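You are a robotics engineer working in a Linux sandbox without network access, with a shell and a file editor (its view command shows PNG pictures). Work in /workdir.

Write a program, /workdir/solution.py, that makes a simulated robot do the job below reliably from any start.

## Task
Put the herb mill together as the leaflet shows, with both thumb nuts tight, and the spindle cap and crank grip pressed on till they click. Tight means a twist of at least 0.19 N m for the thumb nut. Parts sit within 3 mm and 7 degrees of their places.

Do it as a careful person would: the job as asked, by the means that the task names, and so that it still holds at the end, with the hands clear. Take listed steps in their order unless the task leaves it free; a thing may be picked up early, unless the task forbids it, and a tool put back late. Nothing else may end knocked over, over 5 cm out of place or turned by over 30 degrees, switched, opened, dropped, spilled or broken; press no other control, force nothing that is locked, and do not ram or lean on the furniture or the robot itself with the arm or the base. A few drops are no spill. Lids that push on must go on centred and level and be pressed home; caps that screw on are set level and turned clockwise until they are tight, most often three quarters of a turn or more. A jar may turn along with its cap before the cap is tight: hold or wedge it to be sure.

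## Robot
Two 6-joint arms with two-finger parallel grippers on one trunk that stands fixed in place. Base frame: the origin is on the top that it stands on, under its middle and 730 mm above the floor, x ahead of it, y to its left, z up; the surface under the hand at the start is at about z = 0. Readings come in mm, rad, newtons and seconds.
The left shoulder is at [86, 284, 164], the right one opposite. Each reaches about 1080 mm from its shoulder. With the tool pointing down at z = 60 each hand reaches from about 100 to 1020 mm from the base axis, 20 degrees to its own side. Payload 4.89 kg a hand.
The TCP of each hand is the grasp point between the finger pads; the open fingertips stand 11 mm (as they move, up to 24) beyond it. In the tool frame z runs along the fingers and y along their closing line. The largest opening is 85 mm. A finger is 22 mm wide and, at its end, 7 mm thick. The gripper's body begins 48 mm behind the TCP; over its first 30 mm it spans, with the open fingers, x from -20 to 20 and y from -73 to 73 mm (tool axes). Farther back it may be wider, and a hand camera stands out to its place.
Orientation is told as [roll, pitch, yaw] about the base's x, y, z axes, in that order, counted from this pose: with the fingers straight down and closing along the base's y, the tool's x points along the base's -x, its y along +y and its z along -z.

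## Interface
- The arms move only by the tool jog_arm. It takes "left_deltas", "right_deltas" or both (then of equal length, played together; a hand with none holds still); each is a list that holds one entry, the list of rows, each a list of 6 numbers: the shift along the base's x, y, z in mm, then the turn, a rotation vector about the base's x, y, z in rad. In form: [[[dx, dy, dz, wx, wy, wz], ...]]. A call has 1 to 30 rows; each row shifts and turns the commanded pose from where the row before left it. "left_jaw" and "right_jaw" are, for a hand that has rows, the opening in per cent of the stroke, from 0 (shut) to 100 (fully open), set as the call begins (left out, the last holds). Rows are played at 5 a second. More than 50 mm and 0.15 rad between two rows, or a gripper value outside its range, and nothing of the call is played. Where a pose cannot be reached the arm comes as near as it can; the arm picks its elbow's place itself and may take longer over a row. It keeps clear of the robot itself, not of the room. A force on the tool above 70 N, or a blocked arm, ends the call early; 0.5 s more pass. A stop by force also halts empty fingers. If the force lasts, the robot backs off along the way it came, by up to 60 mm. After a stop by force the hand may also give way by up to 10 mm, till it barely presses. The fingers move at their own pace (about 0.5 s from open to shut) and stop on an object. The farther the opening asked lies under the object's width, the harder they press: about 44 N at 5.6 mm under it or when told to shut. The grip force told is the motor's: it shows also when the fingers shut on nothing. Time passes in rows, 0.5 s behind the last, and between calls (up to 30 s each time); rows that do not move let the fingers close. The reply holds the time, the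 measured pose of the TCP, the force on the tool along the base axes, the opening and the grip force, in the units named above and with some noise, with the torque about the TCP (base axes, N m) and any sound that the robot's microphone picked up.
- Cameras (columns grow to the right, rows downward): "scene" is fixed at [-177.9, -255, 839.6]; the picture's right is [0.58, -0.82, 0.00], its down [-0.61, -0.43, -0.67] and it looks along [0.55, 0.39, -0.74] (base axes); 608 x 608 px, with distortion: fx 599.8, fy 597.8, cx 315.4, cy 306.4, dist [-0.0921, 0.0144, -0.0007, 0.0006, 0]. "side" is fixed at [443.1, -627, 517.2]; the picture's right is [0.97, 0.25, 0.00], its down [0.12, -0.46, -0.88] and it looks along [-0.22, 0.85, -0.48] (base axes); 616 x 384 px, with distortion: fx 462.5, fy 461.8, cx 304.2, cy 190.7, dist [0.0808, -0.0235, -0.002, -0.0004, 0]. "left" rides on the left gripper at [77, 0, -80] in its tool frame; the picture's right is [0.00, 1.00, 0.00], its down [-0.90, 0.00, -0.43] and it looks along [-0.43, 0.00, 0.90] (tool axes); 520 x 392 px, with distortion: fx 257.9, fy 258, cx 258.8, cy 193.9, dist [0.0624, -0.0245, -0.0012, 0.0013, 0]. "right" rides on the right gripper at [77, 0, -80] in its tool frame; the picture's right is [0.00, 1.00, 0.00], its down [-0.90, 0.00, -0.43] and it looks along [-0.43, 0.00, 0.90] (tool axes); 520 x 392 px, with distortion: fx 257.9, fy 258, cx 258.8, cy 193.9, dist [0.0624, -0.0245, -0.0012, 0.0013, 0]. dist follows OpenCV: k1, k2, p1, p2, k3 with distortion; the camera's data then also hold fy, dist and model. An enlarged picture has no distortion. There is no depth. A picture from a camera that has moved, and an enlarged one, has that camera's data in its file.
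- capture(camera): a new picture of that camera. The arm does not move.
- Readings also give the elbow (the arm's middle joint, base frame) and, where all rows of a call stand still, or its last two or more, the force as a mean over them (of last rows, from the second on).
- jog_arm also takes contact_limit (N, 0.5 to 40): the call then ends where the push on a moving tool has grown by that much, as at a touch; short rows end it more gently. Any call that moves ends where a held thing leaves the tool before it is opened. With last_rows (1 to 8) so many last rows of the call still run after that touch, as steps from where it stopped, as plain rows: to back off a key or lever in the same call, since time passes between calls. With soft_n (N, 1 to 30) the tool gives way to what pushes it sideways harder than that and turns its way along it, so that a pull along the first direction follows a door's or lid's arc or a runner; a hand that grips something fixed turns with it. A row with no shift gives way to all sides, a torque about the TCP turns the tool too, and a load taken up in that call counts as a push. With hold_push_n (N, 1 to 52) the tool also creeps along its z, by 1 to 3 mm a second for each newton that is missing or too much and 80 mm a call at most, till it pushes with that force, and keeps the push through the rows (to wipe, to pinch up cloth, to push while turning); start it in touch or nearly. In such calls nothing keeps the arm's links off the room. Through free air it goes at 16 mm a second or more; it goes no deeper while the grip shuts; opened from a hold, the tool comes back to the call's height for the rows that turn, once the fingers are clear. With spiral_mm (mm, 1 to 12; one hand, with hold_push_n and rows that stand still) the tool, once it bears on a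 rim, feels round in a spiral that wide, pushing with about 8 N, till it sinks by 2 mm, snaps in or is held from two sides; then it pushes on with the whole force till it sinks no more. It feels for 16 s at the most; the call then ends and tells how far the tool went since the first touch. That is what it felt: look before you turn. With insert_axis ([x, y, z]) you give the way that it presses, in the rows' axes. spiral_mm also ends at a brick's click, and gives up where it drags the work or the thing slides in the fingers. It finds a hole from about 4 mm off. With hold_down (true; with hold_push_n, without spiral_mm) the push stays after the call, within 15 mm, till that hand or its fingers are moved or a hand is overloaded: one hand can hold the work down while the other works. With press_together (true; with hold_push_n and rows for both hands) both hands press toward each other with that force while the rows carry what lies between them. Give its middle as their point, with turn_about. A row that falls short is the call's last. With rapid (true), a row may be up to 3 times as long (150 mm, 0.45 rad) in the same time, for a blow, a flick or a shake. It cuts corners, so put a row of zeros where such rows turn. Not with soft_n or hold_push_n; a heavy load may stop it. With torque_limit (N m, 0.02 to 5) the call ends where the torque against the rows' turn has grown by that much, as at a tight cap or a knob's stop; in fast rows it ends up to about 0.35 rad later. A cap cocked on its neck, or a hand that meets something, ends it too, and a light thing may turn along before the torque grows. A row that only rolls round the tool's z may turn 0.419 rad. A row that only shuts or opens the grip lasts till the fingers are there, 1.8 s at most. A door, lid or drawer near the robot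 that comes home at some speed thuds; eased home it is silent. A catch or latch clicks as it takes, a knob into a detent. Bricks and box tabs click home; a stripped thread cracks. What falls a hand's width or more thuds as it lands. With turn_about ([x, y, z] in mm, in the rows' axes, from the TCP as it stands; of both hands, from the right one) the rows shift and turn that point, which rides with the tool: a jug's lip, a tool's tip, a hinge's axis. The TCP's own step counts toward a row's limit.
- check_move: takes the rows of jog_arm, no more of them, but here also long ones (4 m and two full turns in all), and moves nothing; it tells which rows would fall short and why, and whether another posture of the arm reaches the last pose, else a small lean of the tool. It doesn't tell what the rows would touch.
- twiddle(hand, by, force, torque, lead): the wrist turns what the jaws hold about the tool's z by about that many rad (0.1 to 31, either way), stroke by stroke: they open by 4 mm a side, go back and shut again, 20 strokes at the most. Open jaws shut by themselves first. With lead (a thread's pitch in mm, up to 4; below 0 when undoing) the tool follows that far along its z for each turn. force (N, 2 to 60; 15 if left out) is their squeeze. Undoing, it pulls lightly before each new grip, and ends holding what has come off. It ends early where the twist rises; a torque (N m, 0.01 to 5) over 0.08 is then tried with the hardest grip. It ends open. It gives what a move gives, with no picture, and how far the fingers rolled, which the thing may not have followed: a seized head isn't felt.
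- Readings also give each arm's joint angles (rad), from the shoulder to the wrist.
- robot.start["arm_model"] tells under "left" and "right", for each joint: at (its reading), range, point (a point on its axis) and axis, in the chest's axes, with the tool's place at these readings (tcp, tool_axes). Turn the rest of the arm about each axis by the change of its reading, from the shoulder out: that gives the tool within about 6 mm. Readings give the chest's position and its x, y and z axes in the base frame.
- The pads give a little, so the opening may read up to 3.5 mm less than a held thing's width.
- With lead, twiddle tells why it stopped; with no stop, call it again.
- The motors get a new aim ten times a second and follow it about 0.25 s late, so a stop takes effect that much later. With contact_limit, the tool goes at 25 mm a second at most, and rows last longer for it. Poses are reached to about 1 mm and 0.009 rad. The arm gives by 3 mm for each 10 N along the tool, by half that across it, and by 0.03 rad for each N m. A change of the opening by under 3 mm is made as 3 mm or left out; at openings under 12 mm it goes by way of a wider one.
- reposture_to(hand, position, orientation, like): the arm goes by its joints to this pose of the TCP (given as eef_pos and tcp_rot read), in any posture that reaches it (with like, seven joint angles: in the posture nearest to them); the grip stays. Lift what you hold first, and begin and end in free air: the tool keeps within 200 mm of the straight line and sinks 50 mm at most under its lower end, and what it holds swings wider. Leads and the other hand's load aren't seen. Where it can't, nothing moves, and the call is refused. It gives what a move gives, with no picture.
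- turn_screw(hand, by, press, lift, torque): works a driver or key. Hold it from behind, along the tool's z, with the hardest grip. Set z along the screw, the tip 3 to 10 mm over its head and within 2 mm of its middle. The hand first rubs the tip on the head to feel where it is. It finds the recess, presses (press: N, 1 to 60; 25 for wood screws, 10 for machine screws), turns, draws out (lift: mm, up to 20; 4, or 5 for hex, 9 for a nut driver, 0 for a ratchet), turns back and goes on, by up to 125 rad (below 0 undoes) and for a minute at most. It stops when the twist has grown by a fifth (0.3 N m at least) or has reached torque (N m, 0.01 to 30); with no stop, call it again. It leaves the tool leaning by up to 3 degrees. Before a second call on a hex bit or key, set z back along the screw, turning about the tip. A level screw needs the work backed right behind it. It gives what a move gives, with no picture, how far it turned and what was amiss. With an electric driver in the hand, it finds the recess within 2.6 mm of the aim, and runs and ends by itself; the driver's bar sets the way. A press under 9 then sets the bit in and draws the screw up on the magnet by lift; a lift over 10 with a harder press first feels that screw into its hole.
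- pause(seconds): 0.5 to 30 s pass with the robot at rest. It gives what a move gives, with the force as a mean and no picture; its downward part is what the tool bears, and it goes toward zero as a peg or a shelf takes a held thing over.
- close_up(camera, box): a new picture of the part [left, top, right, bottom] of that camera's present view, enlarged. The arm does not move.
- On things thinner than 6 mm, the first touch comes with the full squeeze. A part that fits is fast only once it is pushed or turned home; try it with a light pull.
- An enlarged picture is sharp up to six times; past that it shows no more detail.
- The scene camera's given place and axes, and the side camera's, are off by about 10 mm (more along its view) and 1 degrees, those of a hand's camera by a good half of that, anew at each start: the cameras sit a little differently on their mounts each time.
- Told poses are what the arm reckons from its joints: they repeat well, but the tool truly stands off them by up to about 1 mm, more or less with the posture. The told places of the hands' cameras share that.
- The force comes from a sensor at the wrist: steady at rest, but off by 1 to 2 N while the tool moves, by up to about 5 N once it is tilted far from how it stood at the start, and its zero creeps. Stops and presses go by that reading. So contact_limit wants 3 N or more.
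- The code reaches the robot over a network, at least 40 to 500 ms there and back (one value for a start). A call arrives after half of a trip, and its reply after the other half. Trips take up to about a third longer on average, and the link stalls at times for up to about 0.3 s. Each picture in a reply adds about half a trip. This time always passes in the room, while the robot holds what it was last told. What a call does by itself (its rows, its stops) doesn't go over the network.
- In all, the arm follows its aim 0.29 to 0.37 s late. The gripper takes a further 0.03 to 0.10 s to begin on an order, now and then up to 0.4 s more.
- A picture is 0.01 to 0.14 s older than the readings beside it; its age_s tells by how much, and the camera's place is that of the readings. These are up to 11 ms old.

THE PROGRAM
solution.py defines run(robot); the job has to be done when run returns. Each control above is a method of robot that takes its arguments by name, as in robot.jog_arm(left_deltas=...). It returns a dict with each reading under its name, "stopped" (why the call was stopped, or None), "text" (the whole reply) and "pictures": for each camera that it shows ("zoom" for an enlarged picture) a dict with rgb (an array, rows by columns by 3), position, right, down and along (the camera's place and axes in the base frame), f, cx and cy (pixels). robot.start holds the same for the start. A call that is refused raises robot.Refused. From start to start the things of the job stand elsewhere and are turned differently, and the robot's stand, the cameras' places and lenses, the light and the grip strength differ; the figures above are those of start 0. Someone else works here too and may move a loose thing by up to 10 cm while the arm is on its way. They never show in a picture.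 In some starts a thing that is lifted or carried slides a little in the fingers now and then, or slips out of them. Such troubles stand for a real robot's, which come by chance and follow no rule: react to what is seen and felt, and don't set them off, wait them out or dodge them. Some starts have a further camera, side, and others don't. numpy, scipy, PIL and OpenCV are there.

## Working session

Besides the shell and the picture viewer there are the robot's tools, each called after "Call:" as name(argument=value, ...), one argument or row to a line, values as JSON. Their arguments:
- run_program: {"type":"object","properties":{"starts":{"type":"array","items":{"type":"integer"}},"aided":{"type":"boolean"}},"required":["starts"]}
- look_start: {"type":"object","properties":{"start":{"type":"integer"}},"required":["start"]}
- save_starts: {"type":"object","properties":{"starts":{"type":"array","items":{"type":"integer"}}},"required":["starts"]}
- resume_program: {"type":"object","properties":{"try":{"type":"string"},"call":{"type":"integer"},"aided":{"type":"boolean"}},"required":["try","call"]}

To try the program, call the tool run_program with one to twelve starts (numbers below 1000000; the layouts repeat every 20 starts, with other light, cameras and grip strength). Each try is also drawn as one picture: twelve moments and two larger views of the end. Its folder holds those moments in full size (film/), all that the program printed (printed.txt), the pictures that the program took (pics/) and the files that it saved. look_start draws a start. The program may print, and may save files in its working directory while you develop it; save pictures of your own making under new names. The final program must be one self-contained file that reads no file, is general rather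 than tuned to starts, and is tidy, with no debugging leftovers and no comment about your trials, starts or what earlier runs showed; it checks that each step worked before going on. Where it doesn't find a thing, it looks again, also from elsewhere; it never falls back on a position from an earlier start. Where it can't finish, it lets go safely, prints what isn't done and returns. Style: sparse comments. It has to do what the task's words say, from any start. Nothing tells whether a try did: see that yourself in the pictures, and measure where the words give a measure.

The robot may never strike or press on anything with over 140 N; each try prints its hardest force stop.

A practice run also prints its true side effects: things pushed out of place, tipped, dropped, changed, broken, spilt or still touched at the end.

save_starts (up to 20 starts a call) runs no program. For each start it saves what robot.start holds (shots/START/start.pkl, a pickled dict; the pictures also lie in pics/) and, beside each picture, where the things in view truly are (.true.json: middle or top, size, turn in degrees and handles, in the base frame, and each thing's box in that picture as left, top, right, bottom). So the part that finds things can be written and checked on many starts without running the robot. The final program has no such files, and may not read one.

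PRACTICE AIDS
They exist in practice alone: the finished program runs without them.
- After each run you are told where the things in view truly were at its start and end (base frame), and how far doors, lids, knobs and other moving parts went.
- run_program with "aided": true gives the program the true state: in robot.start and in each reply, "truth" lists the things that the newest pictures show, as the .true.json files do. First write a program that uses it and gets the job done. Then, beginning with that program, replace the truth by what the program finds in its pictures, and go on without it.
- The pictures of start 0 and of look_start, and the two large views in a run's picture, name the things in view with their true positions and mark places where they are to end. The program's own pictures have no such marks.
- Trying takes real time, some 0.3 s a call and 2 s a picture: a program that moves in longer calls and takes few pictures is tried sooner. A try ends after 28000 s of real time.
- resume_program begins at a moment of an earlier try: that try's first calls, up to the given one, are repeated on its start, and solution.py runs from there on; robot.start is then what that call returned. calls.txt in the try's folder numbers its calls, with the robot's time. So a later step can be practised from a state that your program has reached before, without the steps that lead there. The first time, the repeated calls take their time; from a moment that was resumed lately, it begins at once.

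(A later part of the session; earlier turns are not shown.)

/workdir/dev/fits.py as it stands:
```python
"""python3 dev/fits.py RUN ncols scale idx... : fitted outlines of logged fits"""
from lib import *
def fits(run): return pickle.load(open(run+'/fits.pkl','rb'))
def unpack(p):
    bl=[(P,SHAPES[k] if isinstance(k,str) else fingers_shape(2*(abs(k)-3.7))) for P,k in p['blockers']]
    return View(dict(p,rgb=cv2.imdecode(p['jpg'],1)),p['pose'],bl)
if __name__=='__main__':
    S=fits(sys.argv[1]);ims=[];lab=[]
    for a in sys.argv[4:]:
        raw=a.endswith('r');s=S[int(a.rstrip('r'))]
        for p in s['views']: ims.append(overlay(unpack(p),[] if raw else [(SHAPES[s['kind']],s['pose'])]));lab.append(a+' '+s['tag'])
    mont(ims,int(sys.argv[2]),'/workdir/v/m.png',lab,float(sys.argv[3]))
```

```bash
cd /workdir && wc -l src/*.py && cat src/f_survey.py && cat src/g_bench.py
```

```text
   84 src/a_geom.py
  252 src/b_shapes.py
  163 src/c_vision.py
  142 src/d_room.py
  290 src/e_hand.py
  149 src/f_survey.py
  335 src/g_bench.py
  555 src/h_job.py
 1970 total
# ---------------------------------------------------------------- finding things

SYMMETRY = {"housing": 360, "stand": 90, "spindle": 90, "drawer": 360, "hopper": 180, "crank": 360, "packet": 180,
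            "cone": 30}


class Look(NamedTuple):
    rim: float      # height of the clearest rim
    period: int     # turn after which that rim repeats; 0 if it is round
    count: int
    sure: float     # match that leaves no doubt in a view of the whole table
    least: float    # match that a close view must reach
    falls: tuple = ()   # tilts at which it may come to rest after a fall
    lying: float = 1.0  # match that a close view must reach then


LOOKS = {
    "housing": Look(66, 180, 1, 0.55, 0.5),
    "hopper": Look(42, 180, 1, 0.55, 0.5),
    "ring": Look(30, 0, 1, 0.7, 0.55, (90,), 0.44),
    "crank": Look(11.9, 0, 1, 0.74, 0.55),
    "drawer": Look(31, 180, 1, 0.71, 0.55),
    "stand": Look(30, 90, 1, 0.69, 0.5),
    "packet": Look(20, 180, 3, 0.86, 0.86),
    "nut": Look(22, 0, 2, 0.74, 0.45, (90, 180), 0.42),
    "cone": Look(20, 0, 1, 0.72, 0.5, (90, 120, 180), 0.45),
    "cap": Look(12, 0, 1, 0.76, 0.5, (86, 180), 0.42),
    "spring": Look(10.5, 0, 1, 0.8, 0.45, (90,), 0.36),
    "grip": Look(29, 0, 1, 0.65, 0.4, (90, 76), 0.48),
    "spindle": Look(4, 180, 1, 1.0, 0.7, (90,), 0.54),
}


def is_convincing(thing, quality):
    return quality > (LOOKS[thing.kind].least if thing.upright else LOOKS[thing.kind].lying)


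def overhead(view, height, low, high):
    """The picture as a map (1 mm a pixel) of the level plane at that height, and where the map is valid."""
    lens = np.array([[view.focal, 0, view.centre[0]], [0, view.focal, view.centre[1]], [0, 0, 1]])
    warp = lens @ (inv(view.pose) @ shift(*low, height))[:3, [0, 1, 3]]
    size, flags = tuple(np.subtract(high, low).astype(int)), cv2.INTER_LINEAR | cv2.WARP_INVERSE_MAP
    return (cv2.warpPerspective(view.image, warp, size, flags=flags, borderMode=cv2.BORDER_REPLICATE),
            cv2.warpPerspective(view.clear, warp, size, flags=flags) > 0.9)


def table_ends(view):
    """How far the wooden top is seen to reach, ahead and to the left."""
    image, valid = overhead(view, 0.0, (0, 0), (1000, 1000))
    warmth = np.clip(100 * np.log((image[..., 0] + 6) / (image[..., 2] + 6)) + 50, 0, 255).astype(np.uint8)
    level = cv2.threshold(warmth[valid], 0, 255, cv2.THRESH_OTSU)[0]
    wood = cv2.morphologyEx((valid & (warmth > level)).astype(np.uint8), cv2.MORPH_OPEN, np.ones((17, 17)))
    _, labels, sizes, _ = cv2.connectedComponentsWithStats(wood)
    ys, xs = np.nonzero(labels == 1 + np.argmax(sizes[1:, cv2.CC_STAT_AREA]))
    return float(np.sort(xs)[-400]), float(np.sort(ys)[-1000])


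def find_leaflet(views, far_wall):
    shape = leaflet_shape()
    fits = [locate(shape, views, flat(far_wall - 200, y), [70, 90, 0, 0, 0, 10], [70, 90, 8, 0, 1, 10])
            for y in (-80, 80, 240)]
    pose, quality = max(fits, key=lambda fit: fit[1])
    return flat(*pose[:2, 3], yaw_of(pose)), quality


def edge_map(views, height, low, high):
    """The views' edges laid on one level plane; only edges at that height coincide."""
    sums = np.zeros((*np.subtract(high, low).astype(int)[::-1], 3), np.float32)
    for view in views:
        image, valid = overhead(view, height, low, high)
        x, y, width, depth = cv2.boundingRect(valid.astype(np.uint8))
        part = np.s_[y:y + depth, x:x + width]
        if min(width, depth) > 3:
            sums[part] += np.dstack([edge_field(image[part], view.grain)[0], valid[part]]) * valid[part][..., None]
    return cv2.GaussianBlur(sums[..., :2] / np.maximum(sums[..., 2:], 1), (0, 0), 0.8)


def rests(thing):
    """The poses, at the origin, in which the thing may be found."""
    tilts = (0,) * (thing.kind != "spindle") + LOOKS[thing.kind].falls * thing.strayed
    return [thing.shape.grounded(turn(tilt, EY)) if tilt else np.eye(4) for tilt in tilts]


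def template(kind, rest):
    """The edges that show best from above, about their middle, the pose that goes with them, and the yaws to try."""
    height, period, shape = *LOOKS[kind][:2], seen_as(kind, rest)
    if tilt_of(rest):
        points, tangents = shape.outline(apply(inv(rest), 1000 * EZ))
        return apply(rest, points), tangents @ rest[:3, :3].T, rest, range(0, 360, 4 if period else 15)
    if not period:
        shape = turned([], [(radius, z) for radius, z, x in shape.rims if not x], 1.2)
    rim = np.abs(shape.points[:, 2] - height) < 0.25
    points = shape.points[rim]
    rest = shift(*-np.round((points.min(0) + points.max(0))[:2] / 2))
    return apply(rest, points), shape.tangents[rim], rest, range(0, period or 1, 4)


def sightings(kind, rest, views, low, high):
    """Places and poses at which this kind of thing seems to show, the likeliest first."""
    points, tangents, rest, turns = template(kind, rest)
    cell, field = 2 if LOOKS[kind].period else 1, edge_map(views, points[:, 2].mean(), low, high)
    field = cv2.resize(field, None, fx=1 / cell, fy=1 / cell, interpolation=cv2.INTER_AREA)
    half, best, yaws = int(norm(points[:, :2]).max() / cell) + 2, 0.0, 0
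    for yaw in turns:
        at, along = np.rint(apply(turn(yaw), points) / cell).astype(int) + half, apply(turn(yaw), tangents)
        kernel = np.zeros((2, 2 * half + 1, 2 * half + 1), np.float32)
        kernel[:, at[:, 1], at[:, 0]] = along[:, 1] ** 2 - along[:, 0] ** 2, -2 * along[:, 0] * along[:, 1]
        score = sum(cv2.filter2D(field[..., k], -1, kernel[k], borderType=cv2.BORDER_CONSTANT) for k in (0, 1))
        best, yaws = np.maximum(best, score), np.where(score > best, yaw, yaws)
    rows, columns = np.nonzero((best > 0) & (best >= cv2.dilate(best, np.ones((15, 15)))))
    for index in np.argsort(-best[rows, columns])[:300]:
        place, yaw = np.add(low, (cell * columns[index], cell * rows[index])), yaws[rows[index], columns[index]]
        halves = 360 if tilt_of(rest) else SYMMETRY.get(kind, 1)
        yield place, [flat(*place, yaw + more) @ rest for more in range(0, halves, 180)]


def candidates(thing, views, low, high, is_free):
    """Fits (pose, quality) of the thing, each in another free place of the table, the best first."""
    kind, fits = thing.kind, []
    for rest in rests(thing):
        spans = [6, 6, 0, 0, 0, 4] if LOOKS[kind].period else [3, 3, 0, 0, 0, min(SYMMETRY.get(kind, 0) / 2, 100)]
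        spans, enough = [6, 6, 0, 0, 0, 12] if tilt_of(rest) else spans, len(fits) + LOOKS[kind].count + 3
        for place, guesses in sightings(kind, rest, views, low, high):
            near = [view for view in views if view.inside(view.pixels((*place, 10)), -120)]
            if near and is_free(place):
                fits.append(max((locate(seen_as(kind, rest), near, pose, spans, axes=flat(*place, yaw_of(pose)))
                                 for pose in guesses), key=lambda fit: fit[1]))
            if len(fits) == enough:
                break
    fits.sort(key=lambda fit: -fit[1])
    middles = np.array([apply(pose, (0, 0, thing.shape.height / 2)) for pose, _ in fits])
    return [fit for index, fit in enumerate(fits) if np.all(norm(middles[:index] - middles[index]) > 12)]


def fallen_fits(thing, view):
    """Fits of the thing where it is, in each of the ways in which it can come to rest."""
    place, fits, kind = thing.middle[:2], [], thing.kind
    ahead = np.degrees(np.arctan2(thing.pose[1, 2], thing.pose[0, 2]))
    headings = ahead + (np.arange(-75, 90, 30) if kind in ("spring", "ring") else np.arange(0, 360, 30))
    for rest in rests(thing):
        shape, lying = seen_as(kind, rest), 1 < tilt_of(rest) < 179
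        for yaw in headings if lying else (0,):
            spans = [10, 10, 0, 0, 0, 15 * (lying or kind == "cone")]
            pose, quality = locate(shape, [view], flat(*place, yaw) @ rest, spans, axes=flat(*place))
            in_sight = len(view.edges(shape, pose)[0]) / len(shape.outline(apply(inv(pose), view.pose[:3, 3]))[0])
            fits.append((pose, quality * min(in_sight + 0.15, 1)))
    return fits


# ---------------------------------------------------------------- finding, picking and moving parts

ANY_YAW, ACROSS, ALONG = range(0, 360, 15), (90, 270), (0, 180)
PITCHES = (0, 8, -8, 15, -15, 25, -25, 35, -35, 45, -45, 55, -55)


class Grip(NamedTuple):
    point: tuple    # where the fingertips end, in the part's frame
    width: float
    yaws: tuple     # the hand's yaws in that frame
    lean: int = 55  # the largest pitch of the hand
    slide: int = 0  # how far the fingertips go beyond that point as the hand leans, to keep off a side wall
    sink: int = 0   # how far they go below it


# The first grip of a kind is the one to fit it with; the others serve to bring it into the open.
GRIPS = {
    "housing": [Grip((0, 0, 61.5), 18, (0, 30, 150, 180, 210, 330), 25)],
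    "drawer": [Grip((0, 20, 10), 55.4, ACROSS, 0), Grip((0, 40, 10), 55.4, ACROSS, 35),
               Grip((0, 66, 10), 55.4, ACROSS), Grip((0, 77.3, 18), 3.5, ALONG, slide=11)],
    "spindle": [Grip((0, 0, 68), 8, ANY_YAW, 35)],
    "spring": [Grip((0, 0, 2), 14.8, ANY_YAW)],
    "cone": [Grip((0, 0, 2), 31.3, ANY_YAW)],
    "ring": [Grip((0, 0, 16), 50, ANY_YAW)],
    "hopper": [Grip((0, 0, 20), 60, ANY_YAW)],
    "nut": [Grip((0, 0, 4), 24.7, ANY_YAW)],
    "crank": [Grip((0, 0, 2), 21.5, ALONG), Grip((35, 0, 1), 13.6, ALONG), Grip((PIN_X, 0, 6.5), 6, ANY_YAW)],
    "cap": [Grip((0, 0, 4), 20, ANY_YAW)],
    "grip": [Grip((0, 0, 10), 26, ANY_YAW)],
}
BELLIES = {"spindle": 70, "spring": 10.5, "cone": 10.5, "ring": 15, "nut": 15, "cap": 10.5, "grip": 20}


class Pick(NamedTuple):
    grip: Grip
    pose: np.ndarray
    hover: np.ndarray
    opening: float


def grips_of(part):
    """The part's grips; one that has fallen over is taken across its widest place, or else by its ends."""
    if part.upright:
        return GRIPS[part.kind]
    belly, length, tilt = (0, 0, BELLIES[part.kind]), part.shape.height, tilt_of(part.pose)
    heading = np.degrees(np.arctan2(part.pose[1, 2], part.pose[0, 2])) - yaw_of(part.pose)
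    sink = min(6, apply(part.pose, belly)[2] - 1)
    grips = [Grip(belly, GRIPS[part.kind][0].width, (heading, heading + 180) if tilt < 150 else ANY_YAW, sink=sink)]
    if part.kind in ("nut", "cap", "grip", "ring") and tilt < 150:
        grips.append(Grip((0, 0, length / 2), length, (heading + 90, heading - 90), sink=sink))
    return grips


def grip_pose(part_pose, grip, yaw, pitch=0.0):
    tips, yaw = apply(part_pose, grip.point) - grip.sink * EZ, yaw_of(part_pose) + yaw
    point = tips + 6 * EZ - grip.slide * np.sin(np.radians(pitch)) * turn(yaw)[:3, 0]
    pose = tool_pose(point, yaw, pitch) @ shift(z=6 - fingertip(grip.width))
    dip = tips[2] - 0.5 - lowest(placed(pose, hand_balls(grip.width)))
    return raised(pose, max(dip - (tips[2] > 8) * 5, 0) if pitch else 0)


def swung(part, tool, swing):
    """How the part comes to rest if the leaning tool that holds it swings over by that angle."""
    return part.shape.grounded(turn(swing, unit(np.cross(EZ, tool[:3, 2]))) @ part.pose)


class Bench:
    """The table with its loose parts, and the left hand that works there; the right one stands aside."""

    def __init__(self, robot):
        self.robot, self.room, self.reserved, self.misses, self.vacated = robot, Room(), [], [], None
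        self.hand, self.idle = Hand(robot, "left", self.room), Hand(robot, "right", self.room)
        self.hand.other, self.idle.other = self.idle, self.hand
        self.things = [Thing(kind, np.eye(4), False) for kind in LOOKS for _ in range(LOOKS[kind].count)]
        self.room.things = self.things
        self.housing, self.stand, self.spindle, self.crank = (
            self.all(kind)[0] for kind in ("housing", "stand", "spindle", "crank"))

    def all(self, kind):
        return [thing for thing in self.things if thing.kind == kind]

    def measure_room(self):
        room, hands = self.room, (self.hand, self.idle)
        for _ in range(3):
            clear = min(hand.calibrate() for hand in hands) > 0.6
            views = [hand.view((0, 0, *PICTURE)) for hand in hands]
            room.far_wall, room.left_wall = table_ends(views[0])
            room.leaflet, quality = find_leaflet(views, room.far_wall)
            if clear and quality > 0.35:
                return self.idle.travel([tool_pose(self.idle.arm.shoulder + (x, -60, 90), 0) for x in (330, 400)])
            for hand in hands:
                hand.move(shift(-30, 0, 30) @ hand.aim, still=2)
        raise Failed("the cameras do not show the room clearly")

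    def overview(self, x, y, height):
        hand = self.hand
        hand.travel([hand.camera_at((x + dx, y + dy, height), yaw, pitch) for dx, dy in ((0, 0), (40, -40), (-60, 0))
                     for pitch in (25, 0) for yaw in (-90, -45, 90, 45, 0, -135, 135)], STROKE)
        hand.play([hand.aim] * 2)
        return hand.panorama()

    def survey(self):
        """Looks over the table from high above."""
        ys = np.linspace(self.room.left_wall - 210, -170, 4)
        self.identify_all([view for y in ys for view in self.overview(330, y, 390)])

    def sweep(self, yaw):
        """Goes over the table piece by piece."""
        views, offsets = [], np.array(list(product(range(-120, 121, 40), repeat=2)))
        for middle in product((110, 330, 550), np.linspace(-150, self.room.left_wall - 140, 4)):
            points = np.array([(*place, 0) for place in offsets + middle if self.is_free(place)])
            if len(points) > 2:
                with suppress(NoWay):
                    self.hand.go_and_see(points, 280, yaw=yaw)
                    views += self.hand.panorama()
        self.identify_all(views)

    def identify_all(self, views):
        corners = (-20, self.room.left_wall - 870), (self.room.far_wall, self.room.left_wall)
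        for closely, thing in product((False, True), self.things):
            if not thing.known and not (closely and thing.kind == "packet"):
                self.identify(thing, views, *corners, closely)

    def is_free(self, place):
        probe = string((*place, 6), (*place, 18), 4, 2)
        bases = min(norm(place - hand.arm.base) for hand in (self.hand, self.idle))
        fitted = [thing for thing in self.things if thing.fitted]
        return min(self.room.fixed_gaps(probe[None])[0], self.room.thing_gaps(probe, fitted), bases - 95) > 0

    def identify(self, thing, views, low, high, closely=True):
        """Takes the best sighting of the thing if it is beyond doubt, or else looks closely at the likely ones."""
        best, likely, enough = (0.0, thing.pose), *((0.2, 0.55) if thing.strayed else (0.3, 0.65))
        for pose, quality in candidates(thing, views, low, high, self.is_free)[:4 + 2 * thing.strayed]:
            thing.pose = pose
            if quality > LOOKS[thing.kind].sure and not best[0]:
                best = 1.0, thing.pose
            elif closely and quality > likely and best[0] < enough:
                with suppress(NoWay):
                    best = max(best, (self.inspect(thing, wary=True), thing.pose), key=lambda fit: fit[0])
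        thing.pose = best[1]
        thing.known = is_convincing(thing, best[0])
        if thing.known:
            thing.sighted = True
            for view in views:
                view.blockers.append((thing.pose, thing.shape))
            if thing is self.stand and not (self.spindle.fitted or self.spindle.strayed):
                self.spindle.pose, self.spindle.known = raised(thing.pose, SPINDLE_IN_STAND), True

    def inspect(self, thing, yaw=None, wary=False):
        """Looks at the thing from close above and corrects its pose; returns the match."""
        doubtful = thing.strayed and LOOKS[thing.kind].falls and not (thing.upright and thing.pose[2, 3] > 2)
        points = around(thing.shape, thing.pose, 14 if doubtful else 8)
        thing.known = True
        self.hand.go_and_see(points, 110 + np.ptp(points[:, :2], axis=0).max() / 2, yaw=yaw)
        view = self.hand.look(points, skip=(thing,))
        swing = {"cone": 15, "spindle": 45}.get(thing.kind, 6 * (thing.kind in SYMMETRY))
        if doubtful:
            thing.pose, quality = max(fallen_fits(thing, view), key=lambda fit: fit[1])
        else:
            thing.pose, quality = locate(thing.shape, [view], thing.pose, [6, 6, 0, 0, 0, swing])
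        if wary and not LOOKS[thing.kind].period:
            for kind in {"nut", "cap", "cone"} - {thing.kind}:
                spans = [3, 3, 0, 0, 0, SYMMETRY.get(kind, 0) / 2]
                if locate(SHAPES[kind], [view], flat(*thing.middle[:2]), spans)[1] > quality:
                    return 0.0
        return quality

    def see(self, thing, yaw=None):
        thing.known = thing.known and is_convincing(thing, self.inspect(thing, yaw))
        return thing.known

    def search(self, thing, yaw=None):
        """Measures where the thing is; if it has gone, looks first nearby and then everywhere."""
        last = thing.middle[:2].round()
        if thing is self.spindle and (thing.upright or not thing.known):
            if not thing.known or thing.pose[2, 3] < 20:
                self.find(self.stand, yaw)
                thing.pose, thing.known = raised(self.stand.pose, SPINDLE_IN_STAND), True
            if not thing.strayed:
                return
        if self.see(thing, yaw):
            return
        thing.strayed |= thing.sighted
        with suppress(NoWay):
            if thing.strayed:
                self.identify(thing, self.overview(*last, 300), last - 190, last + 190)
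        for heading in (90, -90):
            if self.see(thing, yaw):
                return
            self.sweep(heading)
        if not self.see(thing, yaw):
            raise Lost(f"the {thing.kind} is nowhere to be seen")

    def find(self, thing, yaw=None):
        """Measures where the thing stands, after standing it up again if it has fallen over."""
        for _ in range(4):
            self.search(thing, yaw)
            if thing.upright or thing is self.spindle:
                thing.strayed = not thing.upright
                return
            self.stand_up(thing)
        raise Failed(f"the {thing.kind} does not stay upright")

    def rightings(self, part, swing):
        """The ways to take a fallen part from which a swing of the hand by that angle brings it more upright."""
        return self.picks(part, grips_of(part), (55, -35, 45, -45) if swing else PITCHES,
                          lambda pick: tilt_of(swung(part, pick.pose, swing)) < tilt_of(part.pose) - swing + 5)

    def stand_up(self, part):
        """Takes the part with the hand leaning one way and sets it down with the hand leaning the other way.

        Where there is no room for that, it is only brought into the open."""
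        def leads_out(pick):
            spots = self.spots(part, inv(pick.pose) @ part.pose, pick.grip.width, swung(part, pick.pose, swing))
            return next(spots, None) is not None

        def leads_on(spot):
            trial = Thing(part.kind, spot)
            with self.room.supposing([thing for thing in self.things if thing is not part]):
                return trial.upright or next(self.rightings(trial, min(tilt_of(spot), 90)), None)

        for swing in (min(tilt_of(part.pose), 90), 0):
            with suppress(NoWay):
                self.take(part, filter(leads_out, self.rightings(part, swing)))
                break
        else:
            raise NoWay(f"there is no way to grip the fallen {part.kind}")
        rest = swung(part, self.hand.pose, swing)
        self.hand.rise(25)
        self.set_down(leads_on, rest)

    def picks(self, part, grips, pitches, accept=None):
        """The ways to take the part that have room, the easiest first."""
        hand, found, top = self.hand, [], apply(part.pose, part.shape.points)[:, 2].max()
        for grip, pitch, spare in product(grips, pitches, (16, 9)):
            if abs(pitch) > grip.lean:
                continue
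            opening = min(grip.width + (8 if part is self.housing else spare), STROKE)
            poses = np.array([grip_pose(part.pose, grip, yaw, pitch) for yaw in grip.yaws])
            above = 12 + (0 if part is self.housing else top - apply(part.pose, grip.point)[2] + grip.sink)
            slack = np.min([hand.slack(raised(poses, height), opening, skip=(part,), margin=3)
                            for height in (0, above, max(above, 45))], 0)
            for pose, room in zip(poses, slack):
                effort = abs(pitch) / 2.5 + abs(wrap(yaw_of(pose @ FLIP) - hand.yaw)) / 40 + 3 * grips.index(grip)
                effort += 15 * sum(norm((pose - miss)[:3, 3]) < 8 and norm(rotvec(pose @ inv(miss))) < 0.1
                                   for miss in self.misses)
                if room > 0:
                    found.append((effort - min(room, 15) - spare / 2, Pick(grip, pose, raised(pose, above), opening)))
        picks = (pick for _, pick in sorted(found, key=lambda entry: entry[0]))
        return filter(accept, picks) if accept else picks

    def take(self, part, picks):
        """Grips the part in the first of these ways that the arm can get to."""
        hand = self.hand
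        for pick in islice(picks, 25):
            path = hand.way_to(pick.hover, pick.opening, [pick.pose])
            if path:
                break
        else:
            raise NoWay(f"there is no way to grip the {part.kind}")
        hand.follow(path, pick.opening)
        view = hand.look(around(part.shape, part.pose, 5), skip=(part,))
        spans = [3, 3, 0, 0, 0, 2 * (part.kind in SYMMETRY)]
        if locate(seen_as(part.kind, part.pose), [view], part.pose, spans)[1] < 0.25:
            part.known = False
            raise Failed(f"the {part.kind} is no longer where it was")
        self.misses.append(pick.pose)
        if hand.move(pick.pose, 6.0, contact_limit=7) and norm((hand.pose - pick.pose)[:3, 3]) > 2:
            raise Failed(f"the fingers met something on their way to the {part.kind}")
        hand.settle(pick.pose)
        hand.set_opening(0)
        if not max(pick.grip.width - 4, 1) < hand.opening < pick.grip.width + 2.5:
            hand.set_opening(pick.opening)
            raise Failed(f"the fingers did not close on the {part.kind}")
        self.misses.pop()
        hand.grasp = inv(hand.pose) @ part.pose
        hand.grasp[1, 3] -= apply(hand.grasp, pick.grip.point)[1]
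        hand.load, hand.grip, self.vacated = part, pick.grip, part.pose

    def lift(self, part, picks):
        self.take(part, picks)
        self.hand.rise(40)
        self.check_hold()

    def check_hold(self):
        """Measures how the load sits in the fingers; one that hangs askew is set down to be taken afresh."""
        hand, part = self.hand, self.hand.load
        view = hand.look(around(part.shape, part.pose, 7), skip=(part,))
        guess = part.pose
        axes = flat(*apply(guess, hand.grip.point)[:2], yaw_of(hand.pose @ FLIP), apply(guess, hand.grip.point)[2] + 6)
        play = 1.5 * (part.kind not in ("spindle", "spring"))
        swing = 1.5 * (part.kind in SYMMETRY and part.kind != "drawer")
        pose, quality = locate(part.shape, [view], guess, [play, 0, 0, 0, 0, swing],
                               [play, play / 2, 0.4, 0, 0, swing], axes)
        slid, better = locate(part.shape, [view], raised(guess, -8), [2 * play, 0, 15, 0, 9 * play, 0],
                              [play, play / 3, 15, 0, 9 * play, swing], axes)
        if better > quality + 0.1:
            pose, quality = slid, better
        hand.grasp, part.pose = inv(hand.pose) @ pose, pose
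        if part is not self.spindle and (quality < 0.25 or tilt_of(part.pose) > (7 if part is self.crank else 2.5)):
            self.set_down()
            raise Failed(f"the {part.kind} has shifted in the fingers")

    def spots(self, part, grasp, opening, rest=np.eye(4)):
        """Free places of the table, out of the way of the work, where the hand can let go of the part; best first."""
        room = self.room
        spots = np.array([flat(x, y, yaw) for x in range(170, 550, 30) for y in range(-160, 430, 30)
                          for yaw in range(0, 360, 45)]) @ rest
        with room.supposing(room.things + self.reserved):
            balls = placed(spots, part.shape.balls[::3])
            clear = np.minimum(room.thing_gaps(balls, (part,)), room.fixed_gaps(balls))
        effort = 0.04 * (norm(spots[:, :2, 3] - (340, 110)) + norm(spots[:, :2, 3] - part.pose[:2, 3]))
        effort += [abs(wrap(yaw_of(spot) - yaw_of(part.pose))) / 40 for spot in spots]
        order = np.argsort(effort - np.minimum(clear, 55))
        order = order[clear[order] > 15]
        for first in range(0, len(order), 100):
            batch = spots[order[first:first + 100]]
            slack = [self.hand.slack(raised(batch, height) @ inv(grasp), opening + 12, (part, grasp), margin=7)
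                     for height in (0, 70)]
            yield from batch[np.min(slack, 0) > 3]

    def set_down(self, accept=lambda spot: True, rest=None):
        """Puts the load on a free spot, or else where it came from."""
        hand, part = self.hand, self.hand.load
        if rest is None:
            rest = np.eye(4) if tilt_of(self.vacated) < 20 else part.shape.grounded(self.vacated)
        spots = [] if part is self.spindle else list(self.spots(part, hand.grasp, hand.opening, rest))
        spots = [*islice(filter(accept, spots), 10), *spots[:56:2], self.vacated]
        spot = spots[hand.travel([raised(spot, 32) @ inv(hand.grasp) for spot in spots])]
        hand.move(raised(spot, -3) @ inv(hand.grasp), 3.0, contact_limit=4)
        hand.let_go()
        part.pose = shift(*(part.pose - spot)[:2, 3]) @ spot
        hand.rise(30)
```

```bash
cd /workdir && cat /tmp/cand.py && cat /tmp/plan.py && cat dev/drop.py && diff -r /tmp/src_v4 src | head -300
```

```text
import sys, glob, time; sys.path.insert(0,'/workdir/dev')
from fits import *
cases=[('049_start25',32),('049_start25',93),('048_start126',179),('048_start126',185),('048_start126',195),('048_start126',200),('049_start25',18)]
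for r in ('042_start24','043_start43','046_start134','049_start6','049_start25'):
    S=fits('runs/'+r)
    cases+=[(r,i) for i,s in enumerate(S) if s['tag'].startswith('candidates') and i>16 and len(s['views'])==4 and LOOKS[s['kind']].falls and (r,i) not in cases]
room=Room(); 
last=None
for r,i in cases[int(sys.argv[1])::2]:
    if r!=last: S=fits('runs/'+r); last=r
    s=S[i]; V=[unpack(p) for p in s['views']]; t=Thing(s['kind'],np.eye(4),False); t.strayed=True; t0=time.process_time()
    F=candidates(t,V,s['low'],s['high'],lambda p: norm(p)>75 and p[0]<560 and norm(p-(60,420))>95)
    nxt=next((x for x in S[i+1:] if x['kind']==s['kind'] and x['tag'].startswith('fallen') and float(x['tag'][-4:])>.37),None)
    mid=lambda p: apply(p,(0,0,t.shape.height/2))[:2].round().astype(int)
    print(r,i,s['kind'],len(V),f'{time.process_time()-t0:.0f}s','true?',nxt and (mid(nxt['pose']),round(tilt_of(nxt['pose']))),' '.join(f'{q:.2f}@{mid(p)}t{tilt_of(p):.0f}' for p,q in F[:4]),flush=True)
PLAN = [('cap',180),('ring',90),('grip',90),('spring',90),('nut',180),('cone',90)]


# ---- dev only: lets parts fall, to exercise the recovery
def drop_test(self):
    self.measure_room(); self.survey()
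    hand = self.hand
    for kind, tilt in PLAN:
        part = self.all(kind)[0]
        log('#### DROP', kind, tilt)
        try:
            self.find(part)
            if kind == 'spindle':
                self.take(part, self.picks(part, [Grip((0, 0, 75), 8, ANY_YAW, 55)], (-35, -45))); hand.rise(40)
            else:
                self.take(part, self.picks(part, GRIPS[kind][:1], (-35,))); hand.rise(40)
            rest = part.shape.grounded(turn(90, hand.pose[:3, 1]) @ part.pose)
            for lift in (0, 3, 6, 10):
                spots = list(islice(self.spots(part, hand.grasp, hand.opening, raised(rest, lift)), 10))
                if spots: break
            log('spots', len(spots), lift)
            spot = spots[hand.travel([raised(s, 32) @ inv(hand.grasp) for s in spots])]
            hand.move(raised(spot, 1) @ inv(hand.grasp), 6.0, still=1)
            hand.let_go(); hand.rise(30)
            if tilt == 180:
                part.pose = spot; part.strayed = True; self.search(part)
                fallen = part.pose
                def over(p): return part.shape.grounded(turn(90, unit(np.cross(EZ, p[:3, 2]))) @ fallen)
                self.take(part, self.picks(part, grips_of(part), (55, -35), lambda p: tilt_of(over(p.pose)) > 150 or kind == 'cone' and tilt_of(over(p.pose)) > 140))
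                after = part.shape.grounded(turn(180 - tilt_of(fallen), unit(np.cross(EZ, hand.pose[:3, 2]))) @ fallen); hand.rise(25); self.set_down(rest=after)
            part.known, part.strayed = False, True
            part.pose = flat(*(spot[:2, 3] + (40, -30)), 0, 80)
            log('#### RECOVER', kind)
            if kind == 'spindle':
                self.find(self.housing); self.measure_mill(); self.fit(part, self.slip_on)
            else:
                self.attempt(lambda: self.find(part) or True)
            print(kind, tilt, 'recovered', part.pose[:3, 3].round())
        except (Failed, Lost, IndexError) as e:
            print(kind, tilt, 'FAILED', e); hand.load = None; hand.rise(30)
Assembly.steps = lambda self: [('drop test', lambda: drop_test(self))]
diff -r /tmp/src_v4/d_room.py src/d_room.py
9c9,10
<         self.known, self.strayed, self.fitted, self.fast = known, False, False, False
---
>         self.known = self.sighted = known
>         self.strayed = self.fitted = self.fast = False
diff -r /tmp/src_v4/e_hand.py src/e_hand.py
76c76
<             if stopped and "row's line" in stopped:
---
>             if stopped and "row's line" in stopped and norm(rotvec(self.aim @ inv(self.pose))) < 0.03:
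diff -r /tmp/src_v4/f_survey.py src/f_survey.py
13c13,14
<     falls: tuple = ()  # tilts at which it may come to rest after a fall
---
>     falls: tuple = ()   # tilts at which it may come to rest after a fall
>     lying: float = 1.0  # match that a close view must reach then
19c20
<     "ring": Look(30, 0, 1, 0.7, 0.55, (90,)),
---
>     "ring": Look(30, 0, 1, 0.7, 0.55, (90,), 0.44),
24,29c25,30
<     "nut": Look(22, 0, 2, 0.74, 0.45, (90, 180)),
<     "cone": Look(20, 0, 1, 0.72, 0.5, (90, 120, 180)),
<     "cap": Look(12, 0, 1, 0.76, 0.5, (90, 180)),
<     "spring": Look(10.5, 0, 1, 0.8, 0.45, (90,)),
<     "grip": Look(29, 0, 1, 0.65, 0.4, (90, 76)),
<     "spindle": Look(4, 180, 1, 1.0, 0.7, (90,)),
---
>     "nut": Look(22, 0, 2, 0.74, 0.45, (90, 180), 0.42),
>     "cone": Look(20, 0, 1, 0.72, 0.5, (90, 120, 180), 0.45),
>     "cap": Look(12, 0, 1, 0.76, 0.5, (86, 180), 0.42),
>     "spring": Look(10.5, 0, 1, 0.8, 0.45, (90,), 0.36),
>     "grip": Look(29, 0, 1, 0.65, 0.4, (90, 76), 0.48),
>     "spindle": Look(4, 180, 1, 1.0, 0.7, (90,), 0.54),
34c35
<     return quality > LOOKS[thing.kind].least * (1 if thing.upright else 0.8)
---
>     return quality > (LOOKS[thing.kind].least if thing.upright else LOOKS[thing.kind].lying)
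77,82c78,89
< def template(kind):
<     """The edges that show best from above, about their middle, and the thing's pose that goes with them."""
<     height, period, shape = *LOOKS[kind][:2], SHAPES[kind]
<     if kind == "spindle":
<         sides = Shape().line((-54, -4, 4), (54, -4, 4)).line((-54, 4, 4), (54, 4, 4))
<         return sides.points, sides.tangents, shape.grounded(turn(90, EY))
---
> def rests(thing):
>     """The poses, at the origin, in which the thing may be found."""
>     tilts = (0,) * (thing.kind != "spindle") + LOOKS[thing.kind].falls * thing.strayed
>     return [thing.shape.grounded(turn(tilt, EY)) if tilt else np.eye(4) for tilt in tilts]
> 
> 
> def template(kind, rest):
>     """The edges that show best from above, about their middle, the pose that goes with them, and the yaws to try."""
>     height, period, shape = *LOOKS[kind][:2], seen_as(kind, rest)
>     if tilt_of(rest):
>         points, tangents = shape.outline(apply(inv(rest), 1000 * EZ))
>         return apply(rest, points), tangents @ rest[:3, :3].T, rest, range(0, 360, 4 if period else 15)
88c95
<     return apply(rest, points), shape.tangents[rim], rest
---
>     return apply(rest, points), shape.tangents[rim], rest, range(0, period or 1, 4)
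91c98
< def sightings(kind, views, low, high):
---
> def sightings(kind, rest, views, low, high):
93,95c100,102
<     height, period, points, tangents, rest = *LOOKS[kind][:2], *template(kind)
<     cell = 2 if period else 1
<     field = cv2.resize(edge_map(views, height, low, high), None, fx=1 / cell, fy=1 / cell, interpolation=cv2.INTER_AREA)
---
>     points, tangents, rest, turns = template(kind, rest)
>     cell, field = 2 if LOOKS[kind].period else 1, edge_map(views, points[:, 2].mean(), low, high)
>     field = cv2.resize(field, None, fx=1 / cell, fy=1 / cell, interpolation=cv2.INTER_AREA)
97c104
<     for yaw in range(0, period or 1, 4):
---
>     for yaw in turns:
106c113,114
<         yield place, [flat(*place, yaw + more) @ rest for more in range(0, SYMMETRY.get(kind, 1), 180)]
---
>         halves = 360 if tilt_of(rest) else SYMMETRY.get(kind, 1)
>         yield place, [flat(*place, yaw + more) @ rest for more in range(0, halves, 180)]
109,118c117,132
< def candidates(kind, views, low, high, is_free):
<     """Fits (pose, quality) of the kind in free places of the table, the best first."""
<     fits, spans = [], [6, 6, 0, 0, 0, 4] if LOOKS[kind].period else [3, 3, 0, 0, 0, min(SYMMETRY.get(kind, 0) / 2, 100)]
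<     for place, guesses in sightings(kind, views, low, high):
<         near = [view for view in views if view.inside(view.pixels((*place, 10)), -120)]
<         if near and is_free(place):
<             fits.append(max((locate(SHAPES[kind], near, pose, spans) for pose in guesses), key=lambda fit: fit[1]))
<         if len(fits) == LOOKS[kind].count + 3:
<             break
<     return sorted(fits, key=lambda fit: -fit[1])
---
> def candidates(thing, views, low, high, is_free):
>     """Fits (pose, quality) of the thing, each in another free place of the table, the best first."""
>     kind, fits = thing.kind, []
>     for rest in rests(thing):
>         spans = [6, 6, 0, 0, 0, 4] if LOOKS[kind].period else [3, 3, 0, 0, 0, min(SYMMETRY.get(kind, 0) / 2, 100)]
>         spans, enough = [6, 6, 0, 0, 0, 12] if tilt_of(rest) else spans, len(fits) + LOOKS[kind].count + 3
>         for place, guesses in sightings(kind, rest, views, low, high):
>             near = [view for view in views if view.inside(view.pixels((*place, 10)), -120)]
>             if near and is_free(place):
>                 fits.append(max((locate(seen_as(kind, rest), near, pose, spans, axes=flat(*place, yaw_of(pose)))
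>                                  for pose in guesses), key=lambda fit: fit[1]))
>             if len(fits) == enough:
>                 break
>     fits.sort(key=lambda fit: -fit[1])
>     middles = np.array([apply(pose, (0, 0, thing.shape.height / 2)) for pose, _ in fits])
>     return [fit for index, fit in enumerate(fits) if np.all(norm(middles[:index] - middles[index]) > 12)]
126,130c140,144
<     for tilt in (0,) * (kind != "spindle") + LOOKS[kind].falls:
<         for yaw in headings if tilt % 180 else (0,):
<             guess = flat(*place, yaw) @ thing.shape.grounded(turn(tilt, EY)) if tilt else flat(*place)
<             shape, swing = seen_as(kind, guess), 15 * (tilt % 180 > 0 or kind == "cone")
<             pose, quality = locate(shape, [view], guess, [8, 8, 0, 0, 0, swing], axes=flat(*place))
---
>     for rest in rests(thing):
>         shape, lying = seen_as(kind, rest), 1 < tilt_of(rest) < 179
>         for yaw in headings if lying else (0,):
>             spans = [10, 10, 0, 0, 0, 15 * (lying or kind == "cone")]
>             pose, quality = locate(shape, [view], flat(*place, yaw) @ rest, spans, axes=flat(*place))
diff -r /tmp/src_v4/g_bench.py src/g_bench.py
133c133
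<         for pose, quality in candidates(thing.kind, views, low, high, self.is_free)[:4]:
---
>         for pose, quality in candidates(thing, views, low, high, self.is_free)[:4 + 2 * thing.strayed]:
142a143
>             thing.sighted = True
182c183
<         thing.strayed = True
---
>         thing.strayed |= thing.sighted
184c185,186
<             self.identify(thing, self.overview(*last, 300), last - 190, last + 190)
---
>             if thing.strayed:
>                 self.identify(thing, self.overview(*last, 300), last - 190, last + 190)
```

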